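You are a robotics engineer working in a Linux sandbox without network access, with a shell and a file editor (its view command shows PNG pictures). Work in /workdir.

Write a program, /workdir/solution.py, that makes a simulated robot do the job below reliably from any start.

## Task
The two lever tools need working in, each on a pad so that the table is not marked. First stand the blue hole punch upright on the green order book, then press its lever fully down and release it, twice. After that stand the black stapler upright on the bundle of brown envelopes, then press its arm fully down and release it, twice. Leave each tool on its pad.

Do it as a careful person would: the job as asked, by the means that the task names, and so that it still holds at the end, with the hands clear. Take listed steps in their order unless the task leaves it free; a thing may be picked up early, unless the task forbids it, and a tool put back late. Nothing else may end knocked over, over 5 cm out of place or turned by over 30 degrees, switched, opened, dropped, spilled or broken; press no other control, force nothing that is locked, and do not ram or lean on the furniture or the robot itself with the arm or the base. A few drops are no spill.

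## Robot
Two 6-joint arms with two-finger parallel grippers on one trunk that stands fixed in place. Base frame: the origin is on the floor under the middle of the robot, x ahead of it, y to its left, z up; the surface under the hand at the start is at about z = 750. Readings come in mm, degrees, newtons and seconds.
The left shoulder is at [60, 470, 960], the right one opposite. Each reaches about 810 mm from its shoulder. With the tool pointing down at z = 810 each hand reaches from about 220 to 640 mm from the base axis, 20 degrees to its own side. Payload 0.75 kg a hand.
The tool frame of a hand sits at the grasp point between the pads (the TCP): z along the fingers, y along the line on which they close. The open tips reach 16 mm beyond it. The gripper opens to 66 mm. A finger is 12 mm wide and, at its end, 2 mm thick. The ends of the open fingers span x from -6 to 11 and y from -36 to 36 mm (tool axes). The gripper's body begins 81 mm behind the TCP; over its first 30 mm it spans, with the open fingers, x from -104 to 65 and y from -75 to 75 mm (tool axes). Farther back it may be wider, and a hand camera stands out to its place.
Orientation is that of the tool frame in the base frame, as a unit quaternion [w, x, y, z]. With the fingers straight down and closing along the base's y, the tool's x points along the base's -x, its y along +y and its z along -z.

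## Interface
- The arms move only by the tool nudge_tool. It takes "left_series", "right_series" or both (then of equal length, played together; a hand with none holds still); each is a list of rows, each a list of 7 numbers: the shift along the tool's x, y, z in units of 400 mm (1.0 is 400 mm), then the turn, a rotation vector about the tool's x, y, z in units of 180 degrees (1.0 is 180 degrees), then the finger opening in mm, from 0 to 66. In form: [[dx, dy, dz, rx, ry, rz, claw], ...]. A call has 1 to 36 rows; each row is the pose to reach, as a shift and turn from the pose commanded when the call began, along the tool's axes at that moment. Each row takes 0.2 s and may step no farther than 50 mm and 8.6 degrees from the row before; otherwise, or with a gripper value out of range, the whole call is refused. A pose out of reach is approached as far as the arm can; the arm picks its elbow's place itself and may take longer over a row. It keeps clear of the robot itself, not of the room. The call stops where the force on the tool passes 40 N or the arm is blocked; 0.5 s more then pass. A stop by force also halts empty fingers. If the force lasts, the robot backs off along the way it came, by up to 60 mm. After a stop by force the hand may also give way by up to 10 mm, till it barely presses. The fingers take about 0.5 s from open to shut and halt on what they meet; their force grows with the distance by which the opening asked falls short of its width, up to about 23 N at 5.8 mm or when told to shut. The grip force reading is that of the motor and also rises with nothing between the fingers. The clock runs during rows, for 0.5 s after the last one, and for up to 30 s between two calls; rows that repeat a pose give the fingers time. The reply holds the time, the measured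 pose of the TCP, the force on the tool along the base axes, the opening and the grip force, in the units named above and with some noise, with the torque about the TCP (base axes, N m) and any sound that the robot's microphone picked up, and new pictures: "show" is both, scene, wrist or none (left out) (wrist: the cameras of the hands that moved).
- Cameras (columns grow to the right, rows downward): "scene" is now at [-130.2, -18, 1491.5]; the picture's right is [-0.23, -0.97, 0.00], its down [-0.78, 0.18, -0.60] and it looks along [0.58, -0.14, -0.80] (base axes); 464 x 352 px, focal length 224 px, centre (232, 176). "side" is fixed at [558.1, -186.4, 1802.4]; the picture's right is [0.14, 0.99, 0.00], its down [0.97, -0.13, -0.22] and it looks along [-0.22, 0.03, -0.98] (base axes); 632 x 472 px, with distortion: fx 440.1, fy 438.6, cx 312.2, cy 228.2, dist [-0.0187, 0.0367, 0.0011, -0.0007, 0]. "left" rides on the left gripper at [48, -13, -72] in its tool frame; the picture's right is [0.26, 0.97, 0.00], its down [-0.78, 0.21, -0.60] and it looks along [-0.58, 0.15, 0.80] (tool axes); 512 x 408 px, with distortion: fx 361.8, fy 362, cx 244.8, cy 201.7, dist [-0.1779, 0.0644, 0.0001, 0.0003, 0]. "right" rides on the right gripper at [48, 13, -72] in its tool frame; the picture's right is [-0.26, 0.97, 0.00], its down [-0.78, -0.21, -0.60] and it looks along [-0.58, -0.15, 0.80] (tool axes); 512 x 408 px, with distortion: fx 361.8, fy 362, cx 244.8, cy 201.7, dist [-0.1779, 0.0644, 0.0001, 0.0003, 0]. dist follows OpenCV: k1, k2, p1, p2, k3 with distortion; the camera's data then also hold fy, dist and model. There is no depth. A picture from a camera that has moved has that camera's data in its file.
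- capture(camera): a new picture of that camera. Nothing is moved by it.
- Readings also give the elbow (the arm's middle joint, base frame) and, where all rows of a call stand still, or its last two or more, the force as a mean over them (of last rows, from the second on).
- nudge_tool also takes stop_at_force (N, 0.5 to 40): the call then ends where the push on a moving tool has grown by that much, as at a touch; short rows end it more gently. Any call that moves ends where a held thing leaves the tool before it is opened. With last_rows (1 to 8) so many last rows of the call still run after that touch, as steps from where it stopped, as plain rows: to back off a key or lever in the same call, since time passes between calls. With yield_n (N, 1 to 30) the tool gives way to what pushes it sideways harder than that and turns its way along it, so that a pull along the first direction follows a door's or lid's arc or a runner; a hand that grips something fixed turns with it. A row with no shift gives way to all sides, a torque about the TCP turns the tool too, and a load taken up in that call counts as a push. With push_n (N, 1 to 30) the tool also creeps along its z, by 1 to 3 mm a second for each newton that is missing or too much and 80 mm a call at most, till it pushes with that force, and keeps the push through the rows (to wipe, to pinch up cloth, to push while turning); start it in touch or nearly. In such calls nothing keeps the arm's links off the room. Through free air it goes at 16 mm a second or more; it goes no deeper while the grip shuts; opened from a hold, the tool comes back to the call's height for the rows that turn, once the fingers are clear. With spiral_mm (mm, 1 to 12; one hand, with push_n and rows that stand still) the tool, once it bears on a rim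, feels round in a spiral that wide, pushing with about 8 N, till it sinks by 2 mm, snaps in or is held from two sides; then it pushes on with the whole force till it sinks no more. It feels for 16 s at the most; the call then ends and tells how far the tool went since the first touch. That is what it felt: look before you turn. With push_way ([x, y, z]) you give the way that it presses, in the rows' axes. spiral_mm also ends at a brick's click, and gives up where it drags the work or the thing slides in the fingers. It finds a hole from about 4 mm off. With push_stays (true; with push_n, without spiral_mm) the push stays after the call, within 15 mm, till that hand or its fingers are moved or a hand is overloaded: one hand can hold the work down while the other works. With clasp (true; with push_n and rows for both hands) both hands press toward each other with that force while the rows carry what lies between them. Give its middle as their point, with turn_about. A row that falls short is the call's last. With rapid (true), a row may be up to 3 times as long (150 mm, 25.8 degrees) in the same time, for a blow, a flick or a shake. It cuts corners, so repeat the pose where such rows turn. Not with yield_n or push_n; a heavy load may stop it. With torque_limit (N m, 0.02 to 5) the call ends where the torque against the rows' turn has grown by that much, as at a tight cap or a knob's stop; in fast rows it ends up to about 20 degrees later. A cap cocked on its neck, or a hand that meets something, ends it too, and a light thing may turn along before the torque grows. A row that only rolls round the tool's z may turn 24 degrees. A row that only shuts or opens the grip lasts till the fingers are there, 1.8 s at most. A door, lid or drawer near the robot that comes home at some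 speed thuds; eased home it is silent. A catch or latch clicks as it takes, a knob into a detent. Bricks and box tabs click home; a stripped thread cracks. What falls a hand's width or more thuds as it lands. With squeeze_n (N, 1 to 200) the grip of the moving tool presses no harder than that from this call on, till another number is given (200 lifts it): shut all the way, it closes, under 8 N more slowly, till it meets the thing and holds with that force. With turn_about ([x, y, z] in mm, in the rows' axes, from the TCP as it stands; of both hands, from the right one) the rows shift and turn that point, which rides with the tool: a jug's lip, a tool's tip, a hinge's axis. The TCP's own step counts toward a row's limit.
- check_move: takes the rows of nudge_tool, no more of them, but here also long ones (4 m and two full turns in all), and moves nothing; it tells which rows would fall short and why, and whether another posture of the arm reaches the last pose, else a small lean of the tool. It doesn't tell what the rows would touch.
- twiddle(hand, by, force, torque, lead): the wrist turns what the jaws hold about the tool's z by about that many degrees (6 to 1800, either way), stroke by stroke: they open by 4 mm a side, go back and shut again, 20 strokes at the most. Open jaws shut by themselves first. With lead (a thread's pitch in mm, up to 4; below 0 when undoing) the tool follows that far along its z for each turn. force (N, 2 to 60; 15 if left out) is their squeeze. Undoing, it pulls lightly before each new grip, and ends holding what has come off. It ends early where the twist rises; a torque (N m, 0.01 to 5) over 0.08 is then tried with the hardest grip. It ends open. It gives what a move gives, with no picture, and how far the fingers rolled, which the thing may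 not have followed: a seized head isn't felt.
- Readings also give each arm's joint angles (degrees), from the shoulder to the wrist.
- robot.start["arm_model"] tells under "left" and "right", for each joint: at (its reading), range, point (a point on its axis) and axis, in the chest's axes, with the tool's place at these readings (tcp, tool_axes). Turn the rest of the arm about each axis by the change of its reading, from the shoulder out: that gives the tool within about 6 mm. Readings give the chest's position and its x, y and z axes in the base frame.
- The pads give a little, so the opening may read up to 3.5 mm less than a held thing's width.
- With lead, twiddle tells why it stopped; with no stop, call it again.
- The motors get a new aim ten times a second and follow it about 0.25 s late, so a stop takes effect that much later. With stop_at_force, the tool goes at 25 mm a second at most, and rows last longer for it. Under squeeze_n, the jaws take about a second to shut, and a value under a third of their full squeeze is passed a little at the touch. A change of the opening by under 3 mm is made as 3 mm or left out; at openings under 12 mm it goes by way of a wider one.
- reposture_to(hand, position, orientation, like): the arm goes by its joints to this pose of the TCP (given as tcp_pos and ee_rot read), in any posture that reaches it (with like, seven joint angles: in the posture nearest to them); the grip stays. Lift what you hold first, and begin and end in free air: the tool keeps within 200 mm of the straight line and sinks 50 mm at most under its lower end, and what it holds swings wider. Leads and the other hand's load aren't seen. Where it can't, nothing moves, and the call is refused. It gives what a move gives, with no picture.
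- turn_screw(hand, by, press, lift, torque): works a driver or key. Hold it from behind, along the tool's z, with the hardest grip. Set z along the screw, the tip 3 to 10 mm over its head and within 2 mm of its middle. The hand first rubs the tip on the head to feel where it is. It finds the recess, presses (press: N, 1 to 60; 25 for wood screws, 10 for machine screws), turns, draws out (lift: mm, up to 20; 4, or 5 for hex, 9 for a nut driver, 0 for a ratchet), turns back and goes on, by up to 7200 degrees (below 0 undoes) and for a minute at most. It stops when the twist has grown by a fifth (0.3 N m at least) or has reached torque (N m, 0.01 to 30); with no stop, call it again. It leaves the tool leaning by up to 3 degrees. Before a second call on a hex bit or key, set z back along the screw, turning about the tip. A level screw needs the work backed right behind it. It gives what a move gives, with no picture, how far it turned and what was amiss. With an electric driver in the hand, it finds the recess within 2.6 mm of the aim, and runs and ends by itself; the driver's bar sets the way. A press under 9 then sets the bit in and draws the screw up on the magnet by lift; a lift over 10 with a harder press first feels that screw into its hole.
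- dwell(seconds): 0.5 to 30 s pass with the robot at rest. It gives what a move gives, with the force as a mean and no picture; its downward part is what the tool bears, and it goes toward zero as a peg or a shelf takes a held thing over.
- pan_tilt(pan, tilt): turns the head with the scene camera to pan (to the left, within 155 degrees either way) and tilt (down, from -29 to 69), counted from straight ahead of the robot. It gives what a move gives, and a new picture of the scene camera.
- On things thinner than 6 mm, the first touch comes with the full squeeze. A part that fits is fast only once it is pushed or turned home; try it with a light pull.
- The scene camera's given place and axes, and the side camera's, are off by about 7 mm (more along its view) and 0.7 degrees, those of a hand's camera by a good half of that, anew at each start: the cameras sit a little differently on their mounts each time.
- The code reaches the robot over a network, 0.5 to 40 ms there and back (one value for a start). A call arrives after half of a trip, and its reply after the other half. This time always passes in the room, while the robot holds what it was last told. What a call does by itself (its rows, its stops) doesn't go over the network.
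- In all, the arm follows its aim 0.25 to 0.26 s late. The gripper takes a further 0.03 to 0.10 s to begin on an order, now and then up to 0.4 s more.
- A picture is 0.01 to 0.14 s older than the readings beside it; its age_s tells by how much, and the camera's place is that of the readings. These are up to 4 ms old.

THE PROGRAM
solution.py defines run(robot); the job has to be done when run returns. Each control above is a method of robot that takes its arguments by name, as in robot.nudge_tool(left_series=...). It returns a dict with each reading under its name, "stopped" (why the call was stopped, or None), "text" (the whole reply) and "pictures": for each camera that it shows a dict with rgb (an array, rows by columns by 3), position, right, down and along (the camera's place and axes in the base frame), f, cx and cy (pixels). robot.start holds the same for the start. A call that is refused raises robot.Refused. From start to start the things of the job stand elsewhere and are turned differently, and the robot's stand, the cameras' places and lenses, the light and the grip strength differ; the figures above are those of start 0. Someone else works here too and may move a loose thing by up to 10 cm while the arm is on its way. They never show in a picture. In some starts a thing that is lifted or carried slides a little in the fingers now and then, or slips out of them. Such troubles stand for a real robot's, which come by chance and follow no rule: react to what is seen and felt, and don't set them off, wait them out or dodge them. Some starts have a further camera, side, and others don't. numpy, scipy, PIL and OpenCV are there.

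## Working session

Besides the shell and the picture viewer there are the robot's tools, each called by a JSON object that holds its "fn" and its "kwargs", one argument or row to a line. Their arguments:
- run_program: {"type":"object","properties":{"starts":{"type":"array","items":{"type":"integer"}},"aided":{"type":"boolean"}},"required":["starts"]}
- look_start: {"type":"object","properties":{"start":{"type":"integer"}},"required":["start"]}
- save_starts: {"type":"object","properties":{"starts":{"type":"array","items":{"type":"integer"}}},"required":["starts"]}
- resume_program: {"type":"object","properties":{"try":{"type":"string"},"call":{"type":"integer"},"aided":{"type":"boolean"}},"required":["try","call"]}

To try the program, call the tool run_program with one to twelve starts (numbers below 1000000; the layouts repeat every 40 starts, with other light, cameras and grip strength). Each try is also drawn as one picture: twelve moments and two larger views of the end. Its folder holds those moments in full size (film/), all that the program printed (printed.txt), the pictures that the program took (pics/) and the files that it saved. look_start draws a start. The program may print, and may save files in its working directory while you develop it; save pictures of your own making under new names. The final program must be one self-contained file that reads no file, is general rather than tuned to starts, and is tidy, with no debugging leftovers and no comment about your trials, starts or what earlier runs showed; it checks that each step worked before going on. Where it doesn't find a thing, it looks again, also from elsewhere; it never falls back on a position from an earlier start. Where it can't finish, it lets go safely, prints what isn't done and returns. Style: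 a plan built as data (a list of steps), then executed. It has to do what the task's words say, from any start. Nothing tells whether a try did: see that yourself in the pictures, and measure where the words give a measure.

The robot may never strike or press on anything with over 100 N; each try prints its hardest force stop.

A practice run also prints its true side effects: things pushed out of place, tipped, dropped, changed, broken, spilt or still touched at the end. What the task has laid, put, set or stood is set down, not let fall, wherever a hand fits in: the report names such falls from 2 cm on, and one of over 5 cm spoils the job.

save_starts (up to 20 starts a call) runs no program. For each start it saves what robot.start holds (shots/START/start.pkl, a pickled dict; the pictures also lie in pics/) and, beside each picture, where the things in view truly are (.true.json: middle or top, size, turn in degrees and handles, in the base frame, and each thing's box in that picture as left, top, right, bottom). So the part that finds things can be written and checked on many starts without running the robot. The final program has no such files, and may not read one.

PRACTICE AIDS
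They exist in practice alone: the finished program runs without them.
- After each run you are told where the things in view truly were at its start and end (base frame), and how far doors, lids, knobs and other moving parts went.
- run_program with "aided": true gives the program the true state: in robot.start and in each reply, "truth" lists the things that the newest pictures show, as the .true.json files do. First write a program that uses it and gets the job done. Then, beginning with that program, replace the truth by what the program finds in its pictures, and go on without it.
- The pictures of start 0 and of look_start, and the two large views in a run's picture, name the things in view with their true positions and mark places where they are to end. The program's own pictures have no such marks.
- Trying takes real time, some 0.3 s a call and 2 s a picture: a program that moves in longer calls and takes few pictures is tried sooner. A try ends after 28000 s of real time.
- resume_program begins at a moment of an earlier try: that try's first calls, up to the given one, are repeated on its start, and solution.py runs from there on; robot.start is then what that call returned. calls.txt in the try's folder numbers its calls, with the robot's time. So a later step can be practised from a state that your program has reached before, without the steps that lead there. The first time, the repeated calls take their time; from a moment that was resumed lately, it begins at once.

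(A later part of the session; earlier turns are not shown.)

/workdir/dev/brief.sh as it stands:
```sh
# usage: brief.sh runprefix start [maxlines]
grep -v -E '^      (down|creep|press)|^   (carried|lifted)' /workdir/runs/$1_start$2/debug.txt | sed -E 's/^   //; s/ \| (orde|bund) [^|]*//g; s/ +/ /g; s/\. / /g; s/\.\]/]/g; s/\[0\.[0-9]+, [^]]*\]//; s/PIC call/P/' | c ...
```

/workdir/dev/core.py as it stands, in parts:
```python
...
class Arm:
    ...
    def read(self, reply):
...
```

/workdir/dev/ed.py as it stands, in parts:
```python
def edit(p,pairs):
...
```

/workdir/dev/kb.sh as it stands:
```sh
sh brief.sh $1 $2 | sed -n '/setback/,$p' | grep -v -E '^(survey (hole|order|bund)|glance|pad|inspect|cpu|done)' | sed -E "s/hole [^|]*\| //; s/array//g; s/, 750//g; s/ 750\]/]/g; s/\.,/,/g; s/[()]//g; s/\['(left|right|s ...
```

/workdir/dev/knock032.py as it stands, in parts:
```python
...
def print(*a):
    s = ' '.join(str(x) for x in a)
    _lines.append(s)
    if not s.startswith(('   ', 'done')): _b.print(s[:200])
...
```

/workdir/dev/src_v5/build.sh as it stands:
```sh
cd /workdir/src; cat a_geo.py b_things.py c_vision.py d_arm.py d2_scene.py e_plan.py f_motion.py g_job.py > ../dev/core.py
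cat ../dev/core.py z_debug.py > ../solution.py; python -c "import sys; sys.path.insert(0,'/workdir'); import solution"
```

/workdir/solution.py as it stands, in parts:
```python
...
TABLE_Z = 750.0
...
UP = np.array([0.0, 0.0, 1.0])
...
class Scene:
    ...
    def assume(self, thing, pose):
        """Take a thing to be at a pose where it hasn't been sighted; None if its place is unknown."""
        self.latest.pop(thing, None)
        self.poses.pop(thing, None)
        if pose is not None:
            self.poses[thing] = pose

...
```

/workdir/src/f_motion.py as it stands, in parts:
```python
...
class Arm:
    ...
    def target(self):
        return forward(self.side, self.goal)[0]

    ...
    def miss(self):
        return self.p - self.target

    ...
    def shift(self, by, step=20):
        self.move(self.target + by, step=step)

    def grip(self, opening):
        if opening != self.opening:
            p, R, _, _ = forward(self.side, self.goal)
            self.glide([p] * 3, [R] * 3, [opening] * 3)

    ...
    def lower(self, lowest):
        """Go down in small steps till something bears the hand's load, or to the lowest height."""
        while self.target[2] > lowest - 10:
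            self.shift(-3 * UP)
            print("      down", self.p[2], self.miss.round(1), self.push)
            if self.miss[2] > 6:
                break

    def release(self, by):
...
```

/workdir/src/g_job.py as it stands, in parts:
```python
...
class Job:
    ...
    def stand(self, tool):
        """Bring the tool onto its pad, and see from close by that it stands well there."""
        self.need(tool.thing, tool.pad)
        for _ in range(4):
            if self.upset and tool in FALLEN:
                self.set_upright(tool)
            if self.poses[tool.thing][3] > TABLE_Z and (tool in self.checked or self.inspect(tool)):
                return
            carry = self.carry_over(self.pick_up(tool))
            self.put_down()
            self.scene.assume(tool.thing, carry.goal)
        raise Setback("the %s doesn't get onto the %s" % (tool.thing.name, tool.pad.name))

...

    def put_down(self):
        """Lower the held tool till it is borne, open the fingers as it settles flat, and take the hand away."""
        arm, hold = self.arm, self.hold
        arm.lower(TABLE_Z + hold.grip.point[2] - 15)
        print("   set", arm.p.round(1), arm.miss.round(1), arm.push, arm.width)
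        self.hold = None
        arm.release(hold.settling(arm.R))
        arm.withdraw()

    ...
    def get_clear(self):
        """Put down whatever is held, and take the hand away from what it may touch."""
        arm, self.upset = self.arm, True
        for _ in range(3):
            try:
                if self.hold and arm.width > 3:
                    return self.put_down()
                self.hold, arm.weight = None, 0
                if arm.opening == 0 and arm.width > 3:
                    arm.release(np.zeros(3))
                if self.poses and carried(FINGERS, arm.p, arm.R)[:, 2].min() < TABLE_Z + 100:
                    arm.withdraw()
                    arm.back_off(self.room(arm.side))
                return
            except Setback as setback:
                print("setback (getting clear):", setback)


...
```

{"fn": "run_program", "kwargs": {
  "starts": [1133,1155,1160,1164,1167,1171,1174,1177],
  "aided": true
}}

```text
start 1133: the program ran to its end; ended at 202 s after 153 calls; force stops 0; side effects: none; picture: runs/034_start1133/film.png
truly, at the start (base frame, mm): hole punch middle [289.0, -214.0, 769.0], turned -83.0 degrees; order book middle [554.0, -146.0, 756.0], turned 96.0 degrees; hole punch lever middle [279.0, -215.0, 808.0], turned to -0.0 degrees (shut 0.0, open 16.0); stapler middle [317.0, 283.0, 766.0], turned -89.0 degrees; bundle of envelopes middle [490.0, 133.0, 757.0], turned 18.0 degrees; stapler arm middle [317.0, 282.0, 791.0], turned to -0.0 degrees (shut 0.0, open 9.0)
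truly, at the end (base frame, mm): hole punch middle [289.0, -214.0, 769.0], turned -83.0 degrees; order book middle [554.0, -146.0, 756.0], turned 96.0 degrees; hole punch lever middle [279.0, -215.0, 808.0], turned to -0.0 degrees (shut 0.0, open 16.0); stapler middle [490.0, 131.0, 780.0], turned 18.0 degrees; bundle of envelopes middle [491.0, 133.0, 757.0], turned 18.0 degrees; stapler arm middle [492.0, 131.0, 805.0], turned to -0.0 degrees (shut 0.0, open 9.0); owl pouch middle [708.0, 363.0, 759.0], its own corners [[597.0, 442.0, 759.0], [591.0, 298.0, 769.0], [624.0, 274.0, 750.0], [891.0, 360.0, 762.0]], 97% lying open
truly, parts that move: hole punch lever turns from 0 (shut) to 16 (open) degrees: -0 at the start, -0 to -0 on the way, -0 at the end; stapler arm turns from 0 (shut) to 9 (open) degrees: -0 at the start, -0 to 9 on the way, -0 at the end
setback (stand the stapler on the envelopes): knocked

start 1155: the program ran to its end; ended at 134 s after 95 calls; force stops 1, the hardest at 40 N; side effects: none; picture: runs/034_start1155/film.png
truly, at the start (base frame, mm): hole punch middle [306.0, -298.0, 769.0], turned 24.0 degrees; order book middle [603.0, -152.0, 756.0], turned 55.0 degrees; hole punch lever middle [310.0, -308.0, 808.0], turned to -0.0 degrees (shut 0.0, open 16.0); stapler middle [301.0, 312.0, 766.0], turned 114.0 degrees; bundle of envelopes middle [542.0, 143.0, 757.0], turned -174.0 degrees; stapler arm middle [300.0, 313.0, 791.0], turned to -0.0 degrees (shut 0.0, open 9.0)
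truly, at the end (base frame, mm): hole punch middle [306.0, -298.0, 769.0], turned 24.0 degrees; order book middle [603.0, -152.0, 756.0], turned 55.0 degrees; hole punch lever middle [310.0, -308.0, 808.0], turned to -0.0 degrees (shut 0.0, open 16.0); stapler middle [539.0, 146.0, 780.0], turned -173.0 degrees; bundle of envelopes middle [542.0, 143.0, 757.0], turned -175.0 degrees; stapler arm middle [538.0, 146.0, 805.0], turned to -0.0 degrees (shut 0.0, open 9.0); owl pouch middle [708.0, 363.0, 759.0], its own corners [[597.0, 442.0, 759.0], [591.0, 298.0, 769.0], [624.0, 274.0, 750.0], [891.0, 360.0, 762.0]], 97% lying open; toothbrush middle [809.0, 155.0, 758.0], turned 70.0 degrees; tag cord middle [763.0, 33.0, 753.0]; tag cord middle [751.0, 20.0, 751.0]
truly, parts that move: hole punch lever turns from 0 (shut) to 16 (open) degrees: -0 at the start, -0 to -0 on the way, -0 at the end; stapler arm turns from 0 (shut) to 9 (open) degrees: -0 at the start, -0 to 9 on the way, -0 at the end
setback (stand the stapler on the envelopes): stopped in row 9 (left hand): the force on the tool passed its limit at 40 N (the readings are from after the stop); the commanded pose is now the measure

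start 1160: the program ran to its end; ended at 199 s after 139 calls; force stops 0; side effects: none; picture: runs/034_start1160/film.png
truly, at the start (base frame, mm): hole punch middle [350.0, -402.0, 769.0], turned -7.0 degrees; order book middle [615.0, -286.0, 756.0], turned 92.0 degrees; hole punch lever middle [349.0, -412.0, 808.0], turned to -0.0 degrees (shut 0.0, open 16.0); stapler middle [307.0, -37.0, 766.0], turned -62.0 degrees; bundle of envelopes middle [558.0, 37.0, 757.0], turned -147.0 degrees; stapler arm middle [308.0, -38.0, 791.0], turned to -0.0 degrees (shut 0.0, open 9.0); wave pouch middle [622.0, -480.0, 759.0], its own corners [[505.0, -410.0, 762.0], [509.0, -556.0, 766.0], [552.0, -577.0, 762.0], [806.0, -467.0, 762.0]], 96% lying open
truly, at the end (base frame, mm): hole punch middle [350.0, -402.0, 769.0], turned -7.0 degrees; order book middle [615.0, -286.0, 756.0], turned 92.0 degrees; hole punch lever middle [349.0, -412.0, 808.0], turned to -0.0 degrees (shut 0.0, open 16.0); stapler middle [545.0, 38.0, 780.0], turned 39.0 degrees; bundle of envelopes middle [558.0, 37.0, 757.0], turned -147.0 degrees; stapler arm middle [546.0, 39.0, 805.0], turned to -0.0 degrees (shut 0.0, open 9.0); tag cord middle [751.0, -80.0, 751.0]; tag cord middle [762.0, -101.0, 751.0]; tag cord middle [763.0, -67.0, 753.0]; tag cord middle [782.0, -67.0, 754.0]; tag cord middle [783.0, -69.0, 752.0]; tag cord middle [798.0, -59.0, 757.0]; tag cord middle [796.0, -58.0, 755.0]; tag cord middle [798.0, -45.0, 752.0]; tag cord middle [814.0, -40.0, 753.0]; tag cord middle [824.0, -65.0, 755.0]
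truly, parts that move: hole punch lever turns from 0 (shut) to 16 (open) degrees: -0 at the start, -0 to -0 on the way, -0 at the end; stapler arm turns from 0 (shut) to 9 (open) degrees: -0 at the start, -0 to 4.6 on the way, -0 at the end
setback (stand the stapler on the envelopes): knocked

start 1164: the program ran to its end; ended at 191 s after 136 calls; force stops 0; side effects: none; picture: runs/034_start1164/film.png
truly, at the start (base frame, mm): hole punch middle [330.0, -301.0, 769.0], turned 38.0 degrees; order book middle [471.0, -81.0, 756.0], turned 3.0 degrees; hole punch lever middle [336.0, -309.0, 808.0], turned to -0.0 degrees (shut 0.0, open 16.0); stapler middle [370.0, 261.0, 766.0], turned -97.0 degrees; bundle of envelopes middle [531.0, 174.0, 757.0], turned 75.0 degrees; stapler arm middle [370.0, 260.0, 791.0], turned to -0.0 degrees (shut 0.0, open 9.0)
truly, at the end (base frame, mm): hole punch middle [330.0, -301.0, 769.0], turned 38.0 degrees; order book middle [471.0, -81.0, 756.0], turned 3.0 degrees; hole punch lever middle [336.0, -309.0, 808.0], turned to -0.0 degrees (shut 0.0, open 16.0); stapler middle [533.0, 177.0, 780.0], turned -97.0 degrees; bundle of envelopes middle [532.0, 174.0, 757.0], turned 75.0 degrees; stapler arm middle [532.0, 176.0, 805.0], turned to -0.0 degrees (shut 0.0, open 9.0); owl pouch middle [758.0, 313.0, 759.0], its own corners [[647.0, 392.0, 759.0], [641.0, 248.0, 769.0], [674.0, 224.0, 750.0], [941.0, 310.0, 762.0]], 97% lying open
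truly, parts that move: hole punch lever turns from 0 (shut) to 16 (open) degrees: -0 at the start, -0 to -0 on the way, -0 at the end; stapler arm turns from 0 (shut) to 9 (open) degrees: -0 at the start, -0 to 8.9 on the way, -0 at the end
setback (stand the stapler on the envelopes): knocked

start 1167: the program ran to its end; ended at 233 s after 173 calls; force stops 0; side effects: none; picture: runs/034_start1167/film.png
truly, at the start (base frame, mm): hole punch middle [322.0, -226.0, 769.0], turned 112.0 degrees; order book middle [605.0, -211.0, 756.0], turned 164.0 degrees; hole punch lever middle [332.0, -222.0, 808.0], turned to -0.0 degrees (shut 0.0, open 16.0); stapler middle [396.0, 159.0, 766.0], turned -114.0 degrees; bundle of envelopes middle [583.0, 82.0, 757.0], turned -96.0 degrees; stapler arm middle [395.0, 158.0, 791.0], turned to -0.0 degrees (shut 0.0, open 9.0); wave pouch middle [622.0, -431.0, 759.0], its own corners [[505.0, -360.0, 762.0], [509.0, -506.0, 766.0], [552.0, -527.0, 762.0], [806.0, -418.0, 762.0]], 96% lying open
truly, at the end (base frame, mm): hole punch middle [322.0, -226.0, 769.0], turned 112.0 degrees; order book middle [605.0, -211.0, 756.0], turned 164.0 degrees; hole punch lever middle [332.0, -222.0, 808.0], turned to -0.0 degrees (shut 0.0, open 16.0); stapler middle [586.0, 76.0, 780.0], turned -75.0 degrees; bundle of envelopes middle [592.0, 77.0, 757.0], turned -98.0 degrees; stapler arm middle [586.0, 74.0, 805.0], turned to -0.0 degrees (shut 0.0, open 9.0); tag cord middle [751.0, -30.0, 751.0]; tag cord middle [763.0, -17.0, 753.0]; tag cord middle [762.0, -51.0, 751.0]; tag cord middle [782.0, -18.0, 754.0]; owl pouch middle [708.0, 313.0, 759.0], its own corners [[598.0, 392.0, 759.0],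 [591.0, 248.0, 769.0], [624.0, 224.0, 750.0], [891.0, 310.0, 762.0]], 97% lying open; tag cord middle [783.0, -19.0, 752.0]; tag cord middle [796.0, -8.0, 755.0]; tag cord middle [798.0, -9.0, 757.0]; toothbrush middle [809.0, 104.0, 758.0], turned 70.0 degrees; tag cord middle [822.0, 37.0, 758.0]
truly, parts that move: hole punch lever turns from 0 (shut) to 16 (open) degrees: -0 at the start, -0 to -0 on the way, -0 at the end; stapler arm turns from 0 (shut) to 9 (open) degrees: -0 at the start, -0 to 4.3 on the way, -0 at the end
setback (stand the stapler on the envelopes): knocked

start 1171: the program ran to its end; ended at 239 s after 170 calls; force stops 0; side effects: none; picture: runs/034_start1171/film.png
truly, at the start (base frame, mm): hole punch middle [383.0, -268.0, 769.0], turned 15.0 degrees; order book middle [624.0, -93.0, 756.0], turned 149.0 degrees; hole punch lever middle [386.0, -278.0, 808.0], turned to -0.0 degrees (shut 0.0, open 16.0); stapler middle [399.0, 136.0, 766.0], turned -51.0 degrees; bundle of envelopes middle [620.0, 183.0, 757.0], turned -172.0 degrees; stapler arm middle [400.0, 135.0, 791.0], turned to -0.0 degrees (shut 0.0, open 9.0)
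truly, at the end (base frame, mm): hole punch middle [383.0, -268.0, 769.0], turned 15.0 degrees; order book middle [624.0, -93.0, 756.0], turned 149.0 degrees; hole punch lever middle [386.0, -278.0, 808.0], turned to -0.0 degrees (shut 0.0, open 16.0); stapler middle [614.0, 186.0, 780.0], turned -172.0 degrees; bundle of envelopes middle [620.0, 183.0, 757.0], turned -172.0 degrees; stapler arm middle [613.0, 186.0, 805.0], turned to -0.0 degrees (shut 0.0, open 9.0); owl pouch middle [758.0, 363.0, 759.0], its own corners [[648.0, 442.0, 759.0], [641.0, 298.0, 769.0], [674.0, 274.0, 750.0], [941.0, 360.0, 762.0]], 97% lying open; toothbrush middle [859.0, 154.0, 758.0], turned 70.0 degrees; tag cord middle [881.0, 143.0, 751.0]; tag cord middle [813.0, 33.0, 753.0]; tag cord middle [872.0, 87.0, 758.0]; tag cord middle [801.0, 20.0, 751.0]; hang tag middle [966.0, 380.0, 803.0], turned -77.0 degrees; tag cord middle [848.0, 55.0, 752.0]; tag cord middle [895.0, 106.0, 758.0]; tag cord middle [832.0, 32.0, 754.0]
truly, parts that move: hole punch lever turns from 0 (shut) to 16 (open) degrees: -0 at the start, -0 to -0 on the way, -0 at the end; stapler arm turns from 0 (shut) to 9 (open) degrees: -0 at the start, -0 to 8 on the way, -0 at the end
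setback (stand the stapler on the envelopes): knocked
setback (stand the stapler on the envelopes): stopped in row 6 (left hand): the held thing left the tool; the commanded pose is now the measured one

start 1174: the program ran to its end; ended at 141 s after 98 calls; force stops 1, the hardest at 40 N; side effects: none; picture: runs/034_start1174/film.png
truly, at the start (base frame, mm): hole punch middle [292.0, -263.0, 769.0], turned -93.0 degrees; order book middle [483.0, -171.0, 756.0], turned 177.0 degrees; hole punch lever middle [282.0, -263.0, 808.0], turned to -0.0 degrees (shut 0.0, open 16.0); stapler middle [324.0, 316.0, 766.0], turned 87.0 degrees; bundle of envelopes middle [501.0, 104.0, 757.0], turned 67.0 degrees; stapler arm middle [324.0, 317.0, 791.0], turned to -0.0 degrees (shut 0.0, open 9.0); wave pouch middle [622.0, -381.0, 759.0], its own corners [[505.0, -310.0, 762.0], [509.0, -456.0, 766.0], [552.0, -477.0, 762.0], [806.0, -368.0, 762.0]], 96% lying open
truly, at the end (base frame, mm): hole punch middle [292.0, -263.0, 769.0], turned -93.0 degrees; order book middle [483.0, -171.0, 756.0], turned 177.0 degrees; hole punch lever middle [282.0, -263.0, 808.0], turned to -0.0 degrees (shut 0.0, open 16.0); stapler middle [495.0, 101.0, 780.0], turned 74.0 degrees; bundle of envelopes middle [501.0, 104.0, 757.0], turned 67.0 degrees; stapler arm middle [496.0, 103.0, 805.0], turned to -0.0 degrees (shut 0.0, open 9.0); owl pouch middle [708.0, 363.0, 759.0], its own corners [[598.0, 442.0, 759.0], [591.0, 298.0, 769.0], [624.0, 274.0, 750.0], [891.0, 360.0, 762.0]], 97% lying open
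truly, parts that move: hole punch lever turns from 0 (shut) to 16 (open) degrees: -0 at the start, -0 to -0 on the way, -0 at the end; stapler arm turns from 0 (shut) to 9 (open) degrees: -0 at the start, -0 to 9 on the way, -0 at the end
setback (stand the stapler on the envelopes): stopped in row 5 (left hand): the force on the tool passed its limit at 40 N (the readings are from after the stop); the commanded pose is now the measure

start 1177: the program ran to its end; ended at 131 s after 103 calls; force stops 1, the hardest at 40 N; side effects: none; picture: runs/034_start1177/film.png
truly, at the start (base frame, mm): hole punch middle [455.0, 151.0, 769.0], turned 97.0 degrees; order book middle [660.0, 332.0, 756.0], turned 150.0 degrees; hole punch lever middle [466.0, 153.0, 808.0], turned to -0.0 degrees (shut 0.0, open 16.0); stapler middle [246.0, 387.0, 766.0], turned 169.0 degrees; bundle of envelopes middle [406.0, 496.0, 757.0], turned 54.0 degrees; stapler arm middle [245.0, 387.0, 791.0], turned to -0.0 degrees (shut 0.0, open 9.0); owl pouch middle [315.0, 687.0, 759.0], its own corners [[180.0, 665.0, 759.0], [278.0, 558.0, 769.0], [318.0, 564.0, 750.0], [446.0, 814.0, 762.0]], 97% lying open; toothbrush middle [534.0, 611.0, 758.0], turned 115.0 degrees; tag cord middle [557.0, 618.0, 751.0]; tag cord middle [587.0, 492.0, 753.0]; tag cord middle [587.0, 475.0, 751.0]; tag cord middle [590.0, 573.0, 758.0]; tag cord middle [600.0, 505.0, 754.0]; tag cord middle [602.0, 505.0, 752.0]; tag cord middle [604.0, 522.0, 755.0]
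truly, at the end (base frame, mm): hole punch middle [455.0, 151.0, 769.0], turned 97.0 degrees; order book middle [660.0, 332.0, 756.0], turned 150.0 degrees; hole punch lever middle [466.0, 153.0, 808.0], turned to -0.0 degrees (shut 0.0, open 16.0); stapler middle [406.0, 491.0, 780.0], turned -126.0 degrees; bundle of envelopes middle [407.0, 496.0, 757.0], turned 54.0 degrees; stapler arm middle [405.0, 490.0, 805.0], turned to -0.0 degrees (shut 0.0, open 9.0); tag cord middle [587.0, 475.0, 751.0]; tag cord middle [587.0, 492.0, 753.0]; tag cord middle [610.0, 467.0, 751.0]; tag cord middle [600.0, 505.0, 754.0]; tag cord middle [602.0, 505.0, 752.0]; tag cord middle [606.0, 522.0, 757.0]; tag cord middle [604.0, 522.0, 755.0]; tag cord middle [604.0, 547.0, 753.0]; tag cord middle [628.0, 536.0, 755.0]; tag cord middle [590.0, 573.0, 758.0]
truly, parts that move: hole punch lever turns from 0 (shut) to 16 (open) degrees: -0 at the start, -0 to -0 on the way, -0 at the end; stapler arm turns from 0 (shut) to 9 (open) degrees: -0 at the start, -0 to 9 on the way, -0 at the end
setback (stand the stapler on the envelopes): stopped in row 2 (left hand): the force on the tool passed its limit at 40 N (the readings are from after the stop); the commanded pose is now the measure
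```

```bash
cd /workdir/dev; for s in 1133 1155 1160 1164 1167 1171 1174 1177; do echo == $s; sh kb.sh 034 $s 1 400 | grep -B1 -E '^(lie|SB)' | grep -E '^(lie|SB|P)' | sed -E 's/\[ ?-?[0-9]+\.?, +-?[0-9]+\.?, +-?[0-9.]+\], //g' | cut -c1-70 | paste -sd' ' | sed 's/ P /\n  /g'; done; for s in 1155 1174 1177; do sh brief.sh 034 $s | grep -B3 -m1 'setback' | cut -c1-90; done
```

```text
== 1133
SB: knocked
  57 left stap 369,281,769 -94 t91 lie [0.37, 0.5, 0.76]
  99 left stap 357,239,766 -32 t0 lie [0.65, 0.27, 0.28]
== 1155
SB: stopped in row 9 left hand: the force on the tool passed its limit
  57 left stap 312,314,766 120 t0 lie [0.79, 0.35, 0.34]
== 1160
SB: knocked
  58 right stap 352,-19,769 -67 t91 lie [0.29, 0.41, 0.69]
  100 right stap 386,-115,766 25 t0 lie [0.77, 0.28, 0.35]
== 1164
SB: knocked
  54 left stap 410,255,769 -100 t91 lie [0.37, 0.47, 0.74]
  96 left stap 332,211,766 -37 t0 lie [0.75, 0.32, 0.38]
== 1167
SB: knocked
  73 left stap 446,136,769 -112 t91 lie [0.27, 0.41, 0.67]
  131 left stap 384,81,766 -97 t0 lie [0.72, 0.32, 0.29]
== 1171
SB: knocked
  56 left stap 432,156,769 -54 t91 lie [0.35, 0.41, 0.63] SB: stopped in row 6 left hand: the held thing left the tool; the comm
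  90 left stap 428,159,769 -54 t91 lie [0.35, 0.4, 0.61]
  129 left stap 336,138,766 -54 t0 lie [0.75, 0.33, 0.31]
== 1174
SB: stopped in row 5 left hand: the force on the tool passed its limit
  59 left stap 325,310,766 92 t0 lie [0.73, 0.32, 0.23]
== 1177
SB: stopped in row 2 left hand: the force on the tool passed its limit
  63 left stap 286,385,766 170 t0 lie [0.75, 0.38, 0.36]
closed 32.9 [ 1.2 -1.1 0.6]
!! call 41 nudge_tool 52.7 ['heard: thud'] 
!! call 47 nudge_tool 62.4 [] stopped in row 9 (left hand): the force on the tool passed i
setback (stand the stapler on the envelopes): stopped in row 9 (left hand): the force on t
closed 32.1 [-1.7 0.2 -2 ]
!! call 44 nudge_tool 56.8 ['heard: thud'] 
!! call 49 nudge_tool 64.9 [] stopped in row 5 (left hand): the force on the tool passed i
setback (stand the stapler on the envelopes): stopped in row 5 (left hand): the force on t
closed 32.4 [-1.5 0.5 -0.6]
!! call 48 nudge_tool 57.5 ['heard: thud'] 
!! call 50 nudge_tool 59.3 [] stopped in row 2 (left hand): the force on the tool passed i
setback (stand the stapler on the envelopes): stopped in row 2 (left hand): the force on t
```

```bash
cd /workdir/dev; for r in ../runs/028_* ; do echo -n "$(basename $r): "; grep -E 'thud|^   set |^   pressed|^   closed' $r/debug.txt | awk '{printf "%s ", ($1=="!!")?"THUD":$1}'; echo; done; grep -A22 -m1 'closed' ../runs/034_start1174/debug.txt | cut -c1-100; ls ../runs | sed 's/_start.*//' | uniq -c | tail -22 | paste -sd' '
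```

```text
028_start1016: closed set THUD pressed pressed closed set THUD pressed THUD pressed 
028_start1061: closed set THUD pressed THUD pressed closed set THUD pressed THUD pressed 
028_start1083: closed set THUD pressed THUD pressed closed set pressed THUD pressed 
028_start1084: closed set THUD pressed THUD pressed closed set THUD pressed THUD pressed 
028_start1086: closed set THUD pressed THUD pressed closed set THUD pressed pressed 
028_start1087: closed set THUD pressed THUD pressed closed set THUD pressed THUD pressed 
028_start1107: closed set THUD pressed THUD pressed closed set closed set THUD pressed THUD pressed 
028_start1109: closed set THUD pressed THUD pressed closed set THUD pressed THUD pressed 
028_start1114: closed set THUD pressed THUD pressed closed set THUD pressed THUD pressed 
028_start1115: closed set THUD pressed THUD pressed closed set THUD pressed THUD pressed 
028_start1116: closed set THUD pressed THUD pressed closed set THUD pressed THUD pressed 
028_start1119: closed set THUD pressed THUD pressed closed set THUD pressed THUD pressed 
   closed 32.1 [-1.7  0.2 -2. ]
   lifted 32.1 [-3.3  0.5 -1.6]
      down 801.3663642311456 [-2.8 -0.7 -1.6] 5.3
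      down 797.6726022885539 [-2.8 -0.5 -2.3] 4.5
      down 794.6221332315231 [-3.4 -1.5 -2.4] 3.3
      down 792.392818295347 [-4.3 -1.4 -1.6] 4.3
      down 790.1400470177172 [-3.4 -0.8 -0.9] 5.8
      down 786.5591913506196 [-3.1 -0.8 -1.4] 6.5
      down 785.1616476869634 [-2.3 -0.7  0.2] 8.0
      down 782.8338624300095 [-1.8 -0.4  0.8] 7.1
      down 781.2106348572506 [-0.5 -0.2  2.2] 9.9
   !! call 44 nudge_tool 56.8 ['heard: thud'] 
      down 779.5944442639537 [-0.5 -0.4  3.6] 15.7
      down 778.7724994297297 [ 0.5 -0.5  5.8] 21.5
      down 778.428573741493 [ 0.9 -0.7  8.4] 32.0
   !! call 49 nudge_tool 64.9 [] stopped in row 5 (left hand): the force on the tool passed its limi
setback (stand the stapler on the envelopes): stopped in row 5 (left hand): the force on the tool pa
   PIC call 54 73.5 ['scene'] hole 292,-263,769 -93 t0 | orde 483,-171,756 177 t0 | stap 325,310,766
   survey hole punch [ 299. -260.  -94.  750.] 0.8 1.0
   survey stapler [335. 317.  91. 750.] 0.8 1.0
   survey order book [ 488. -168.   -4.  750.] 0.89 1.0
   survey bundle of envelopes [509. 107.  66. 750.] 0.62 1.0
   PIC call 59  ['left'] hole 292,-263,769 -93 t0 | orde 483,-171,756 177 t0 | stap 325,310,766 92 t
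      4 009       8 010       4 011      12 012      12 013       6 014      12 015      12 016      12 017      10 022      12 023       1 024       1 025       1 026       1 027      12 028      12 029       4 030       4 031      10 032       8 033       8 034
```

```bash
cd /workdir/dev; python - <<'EOF'
import glob,re,numpy as np
rows=[]
for f in sorted(glob.glob('../runs/0[1-3][0-9]_*/debug.txt')):
    if int(f.split('/')[2][:3])<15: continue
    L=open(f).read().split('\n'); plan=None; w=None; downs=[]; thud=False
    for l in L:
        s=l.strip()
        if s.startswith('plan'): plan=s.split()[1:5]; goal=re.findall(r'\[([^]]*)\]',s)[0].split()
        if s.startswith('closed'): w=float(s.split()[1]); downs=[]; thud=False
        if s.startswith('down'):
            m=re.match(r'down (\S+) \[([^]]*)\] (\S+)',s); downs.append((float(m[1]),float(m[2].split()[2]),float(m[3])))
        if 'thud' in s and downs: thud=True
        if s.startswith('set ') and w and w>25 and downs:
            d=np.array(downs); base=np.median(d[:3,1]); gz=float(goal[3].rstrip('.'))
            k=np.where(d[:,1]<base+1.2)[0][-1]
            rows.append((f.split('/')[2],int(plan[2]),round(d[-1,0]-gz-43,1),round(d[k,0]-d[-1,0],1),round(d[-1,2]-d[k,2],1),thud,goal[:2],round(base,1)))
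print(len(rows), sum(r[5] for r in rows))
for p in sorted({r[1] for r in rows}):
    z=np.array([r[2] for r in rows if r[1]==p]); print(p,len(z),np.percentile(z,[0,25,50,100]))
for r in sorted(rows,key=lambda r:r[2])[:12]: print(r)
EOF
```

```text
125 4
32 11 [-1.6 -0.6  0.   4. ]
40 18 [-2.3   -0.175  0.3   17.7  ]
43 5 [ 0.1  0.7  0.8 18.4]
47 19 [-1.2 -0.7  0.7  4. ]
54 8 [21.7  23.2  24.25 50.  ]
55 16 [-10.6   -2.85  -0.9   15.2 ]
64 5 [23.4 24.6 25.1 30.2]
65 18 [-6.4   -2.725 -1.65  20.9  ]
75 12 [-13.4    -6.775  -2.3     0.4  ]
90 13 [-27.9  -9.9  -5.9  -1.9]
('034_start1177', 90, np.float64(-27.9), np.float64(12.9), np.float64(21.7), True, ['403.', '493.'], np.float64(-0.4))
('017_start100', 75, np.float64(-13.4), np.float64(39.7), np.float64(6.9), False, ['590.', '-329.'], np.float64(-2.6))
('023_start1089', 90, np.float64(-10.6), np.float64(12.4), np.float64(7.4), True, ['441.', '60.'], np.float64(-0.8))
('030_start1131', 55, np.float64(-10.6), np.float64(9.5), np.float64(5.1), False, ['621.', '190.'], np.float64(-1.7))
('033_start1133', 75, np.float64(-10.6), np.float64(10.5), np.float64(6.9), False, ['481.', '117.'], np.float64(-0.9))
('034_start1177', 90, np.float64(-10.0), np.float64(10.3), np.float64(16.7), True, ['403.', '494.'], np.float64(-0.8))
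('015_start17', 90, np.float64(-9.9), np.float64(13.3), np.float64(15.7), True, ['401.', '492.'], np.float64(-1.6))
('023_start1097', 90, np.float64(-9.9), np.float64(11.0), np.float64(15.4), False, ['402.', '493.'], np.float64(-1.0))
('017_start100', 75, np.float64(-9.4), np.float64(9.2), np.float64(5.7), False, ['398.', '-5.'], np.float64(-1.0))
('028_start1107', 90, np.float64(-6.8), np.float64(6.2), np.float64(7.7), False, ['385.', '93.'], np.float64(-0.1))
('017_start94', 65, np.float64(-6.4), np.float64(7.9), np.float64(4.4), False, ['503.', '112.'], np.float64(-1.2))
('023_start1090', 75, np.float64(-5.9), np.float64(5.9), np.float64(8.3), False, ['446.', '48.'], np.float64(-3.1))
```

```bash
cd /workdir/dev; cat > setz.py <<'EOF'
import glob,re,sys,numpy as np
lo=int(sys.argv[1]); rows=[]
for f in sorted(glob.glob('../runs/0[1-9][0-9]_*/debug.txt')):
    if int(f.split('/')[2][:3])<lo: continue
    L=open(f).read().split('\n'); plan=None; w=None; downs=[]; thud=False; kind=None
    for l in L:
        s=l.strip()
        if s.startswith('look'): kind=s.split()[1]
        if s.startswith('plan'): plan=s.split()[1:5]; goal=re.findall(r'\[([^]]*)\]',s)[0].split()
        if s.startswith('closed'): w=float(s.split()[1]); downs=[]; thud=False
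        if s.startswith('down'):
            m=re.match(r'down (\S+) \[([^]]*)\] (\S+)',s); downs.append((float(m[1]),float(m[2].split()[2]),float(m[3])))
        if 'thud' in s and downs: thud=True
        if s.startswith('set ') and w and len(downs)>2:
            d=np.array(downs); base=np.median(d[:3,1]); gz=float(goal[3].rstrip('.'))
            k=np.where(d[:,1]<base+1.2)[0][-1]; nom=gz+(43 if w>25 else 65)
            rows.append((kind,f.split('/')[2],int(plan[2]),float(round(d[-1,0]-nom,1)),float(round(d[k,0]-nom,1)),float(round(d[k,0]-d[-1,0],1)),thud,float(d[-1,1])))
for kind in ('hole','stapler'):
    rs=[r for r in rows if r[0]==kind]
    print(kind,len(rs),'thuds',sum(r[6] for r in rs),'end',np.percentile([r[3] for r in rs],[0,5,50,95]),'touch',np.percentile([r[4] for r in rs],[0,5,50,95]),'sunk',np.percentile([r[5] for r in rs],[5,50,95,100]))
    for r in sorted(rs,key=lambda r:r[4])[:4]: print('  ',r)
EOF
python setz.py 15
```

```text
hole 73 thuds 0 end [-3.8  -1.6   2.4  27.16] touch [-1.    0.48  4.3  31.5 ] sunk [0.8 2.1 4.8 8.6]
   ('hole', '022_start1016', 24, -3.8, -1.0, 2.8, False, 7.2)
   ('hole', '017_start94', 17, -2.5, -0.8, 1.6, False, 8.5)
   ('hole', '016_start82', 17, -1.6, -0.4, 1.2, False, 6.4)
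   ('hole', '028_start1016', 24, -2.7, 0.3, 3.0, False, 8.3)
stapler 112 thuds 4 end [-27.9    -9.945  -0.4     7.86 ] touch [-15.     -1.235   1.6    18.115] sunk [ 0.3   1.85 11.63 39.7 ]
   ('stapler', '034_start1177', 90, -27.9, -15.0, 12.9, True, 6.6)
   ('stapler', '015_start29', 40, -2.2, -2.0, 0.2, False, 7.8)
   ('stapler', '023_start1110', 65, -3.3, -2.0, 1.3, False, 6.7)
   ('stapler', '032_start1136', 40, -2.3, -1.8, 0.5, False, 6.7)
```

```bash
cd /workdir/dev; python - <<'EOF'
from ed import edit
edit('f_motion.py', [
('''        while self.target[2] > lowest - 10:
            self.shift(-3 * UP)
            print("      down", self.p[2], self.miss.round(1), self.push)
            if self.miss[2] > 6:
                break
''', '''        for _ in range(50):
            self.shift(-3 * UP)
            print("      down", self.p[2], self.miss.round(1), self.push)
            if self.miss[2] > 6 or self.p[2] < lowest:
                break
'''),
])
edit('g_job.py', [
('''            self.put_down()
            self.scene.assume(tool.thing, carry.goal)''', '''            self.put_down(carry.goal[3])
            self.scene.assume(tool.thing, carry.goal)'''),
('''    def put_down(self):
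        """Lower the held tool till it is borne, open the fingers as it settles flat, and take the hand away."""
        arm, hold = self.arm, self.hold
        arm.lower(TABLE_Z + hold.grip.point[2] - 15)
''', '''    def put_down(self, level):
        """Lower the held tool till it is borne, open the fingers as it settles flat, and take the hand away.

        The hand goes no lower than the level calls for, as it would only work the lever that it holds.
        """
        arm, hold = self.arm, self.hold
        arm.lower(level + hold.grip.point[2] - 2)
'''),
("return self.put_down()", "return self.put_down(TABLE_Z)"),
])
EOF
sh ../src/build.sh; cd ..; python -c "import solution" && echo ok; grep -n "y_knock\|_knock" solution.py | head -2; cat dev/summ.py
```

```text
ok
import sys,glob,re
for d in sorted(sum([glob.glob(f'/workdir/runs/{a}*') for a in sys.argv[1:]],[]),key=lambda d:(d.split('_')[0],int(d.split('start')[1]))):
    out=[]
    for l in open(d+'/debug.txt'):
        w=l.split(); n=re.findall(r'-?\d+\.?\d*',l)
        if l.startswith('   plan'): plan=f'{w[1][0]}{w[3]}'
        if l.startswith('   close '): out.append('c' if float(w[-2])>.6*min(max(float(w[-1]),.4),.6) else '?' if float(w[-2])<.37*min(max(float(w[-1]),.4),.6) else '~')
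        if l.startswith('   closed'): out.append(f'G{plan}')
        if l.startswith('   inspect'): out.append(f'[m{n[6]} {float(n[7]):.0f},{float(n[8]):.0f}]')
        if l.startswith('   pressed'): out.append(f'P{float(w[1]):.0f}/{float(w[2]):.0f}/{float(w[3]):.0f}/{w[5] if len(w)>5 else ""}')
        if l.startswith('setback'): out.append('!!'+l.split('): ',1)[1][:22].strip()+'!!')
        if l.startswith('not done') or l.startswith('CRASH'): out.append('FAILED')
        if l.startswith('done: press') and 'punch a second' in l: out.append('|')
        if l.startswith('cpu'): out.append(l.strip())
    print(d.split('/')[-1].replace('start',''),' '.join(out))
```

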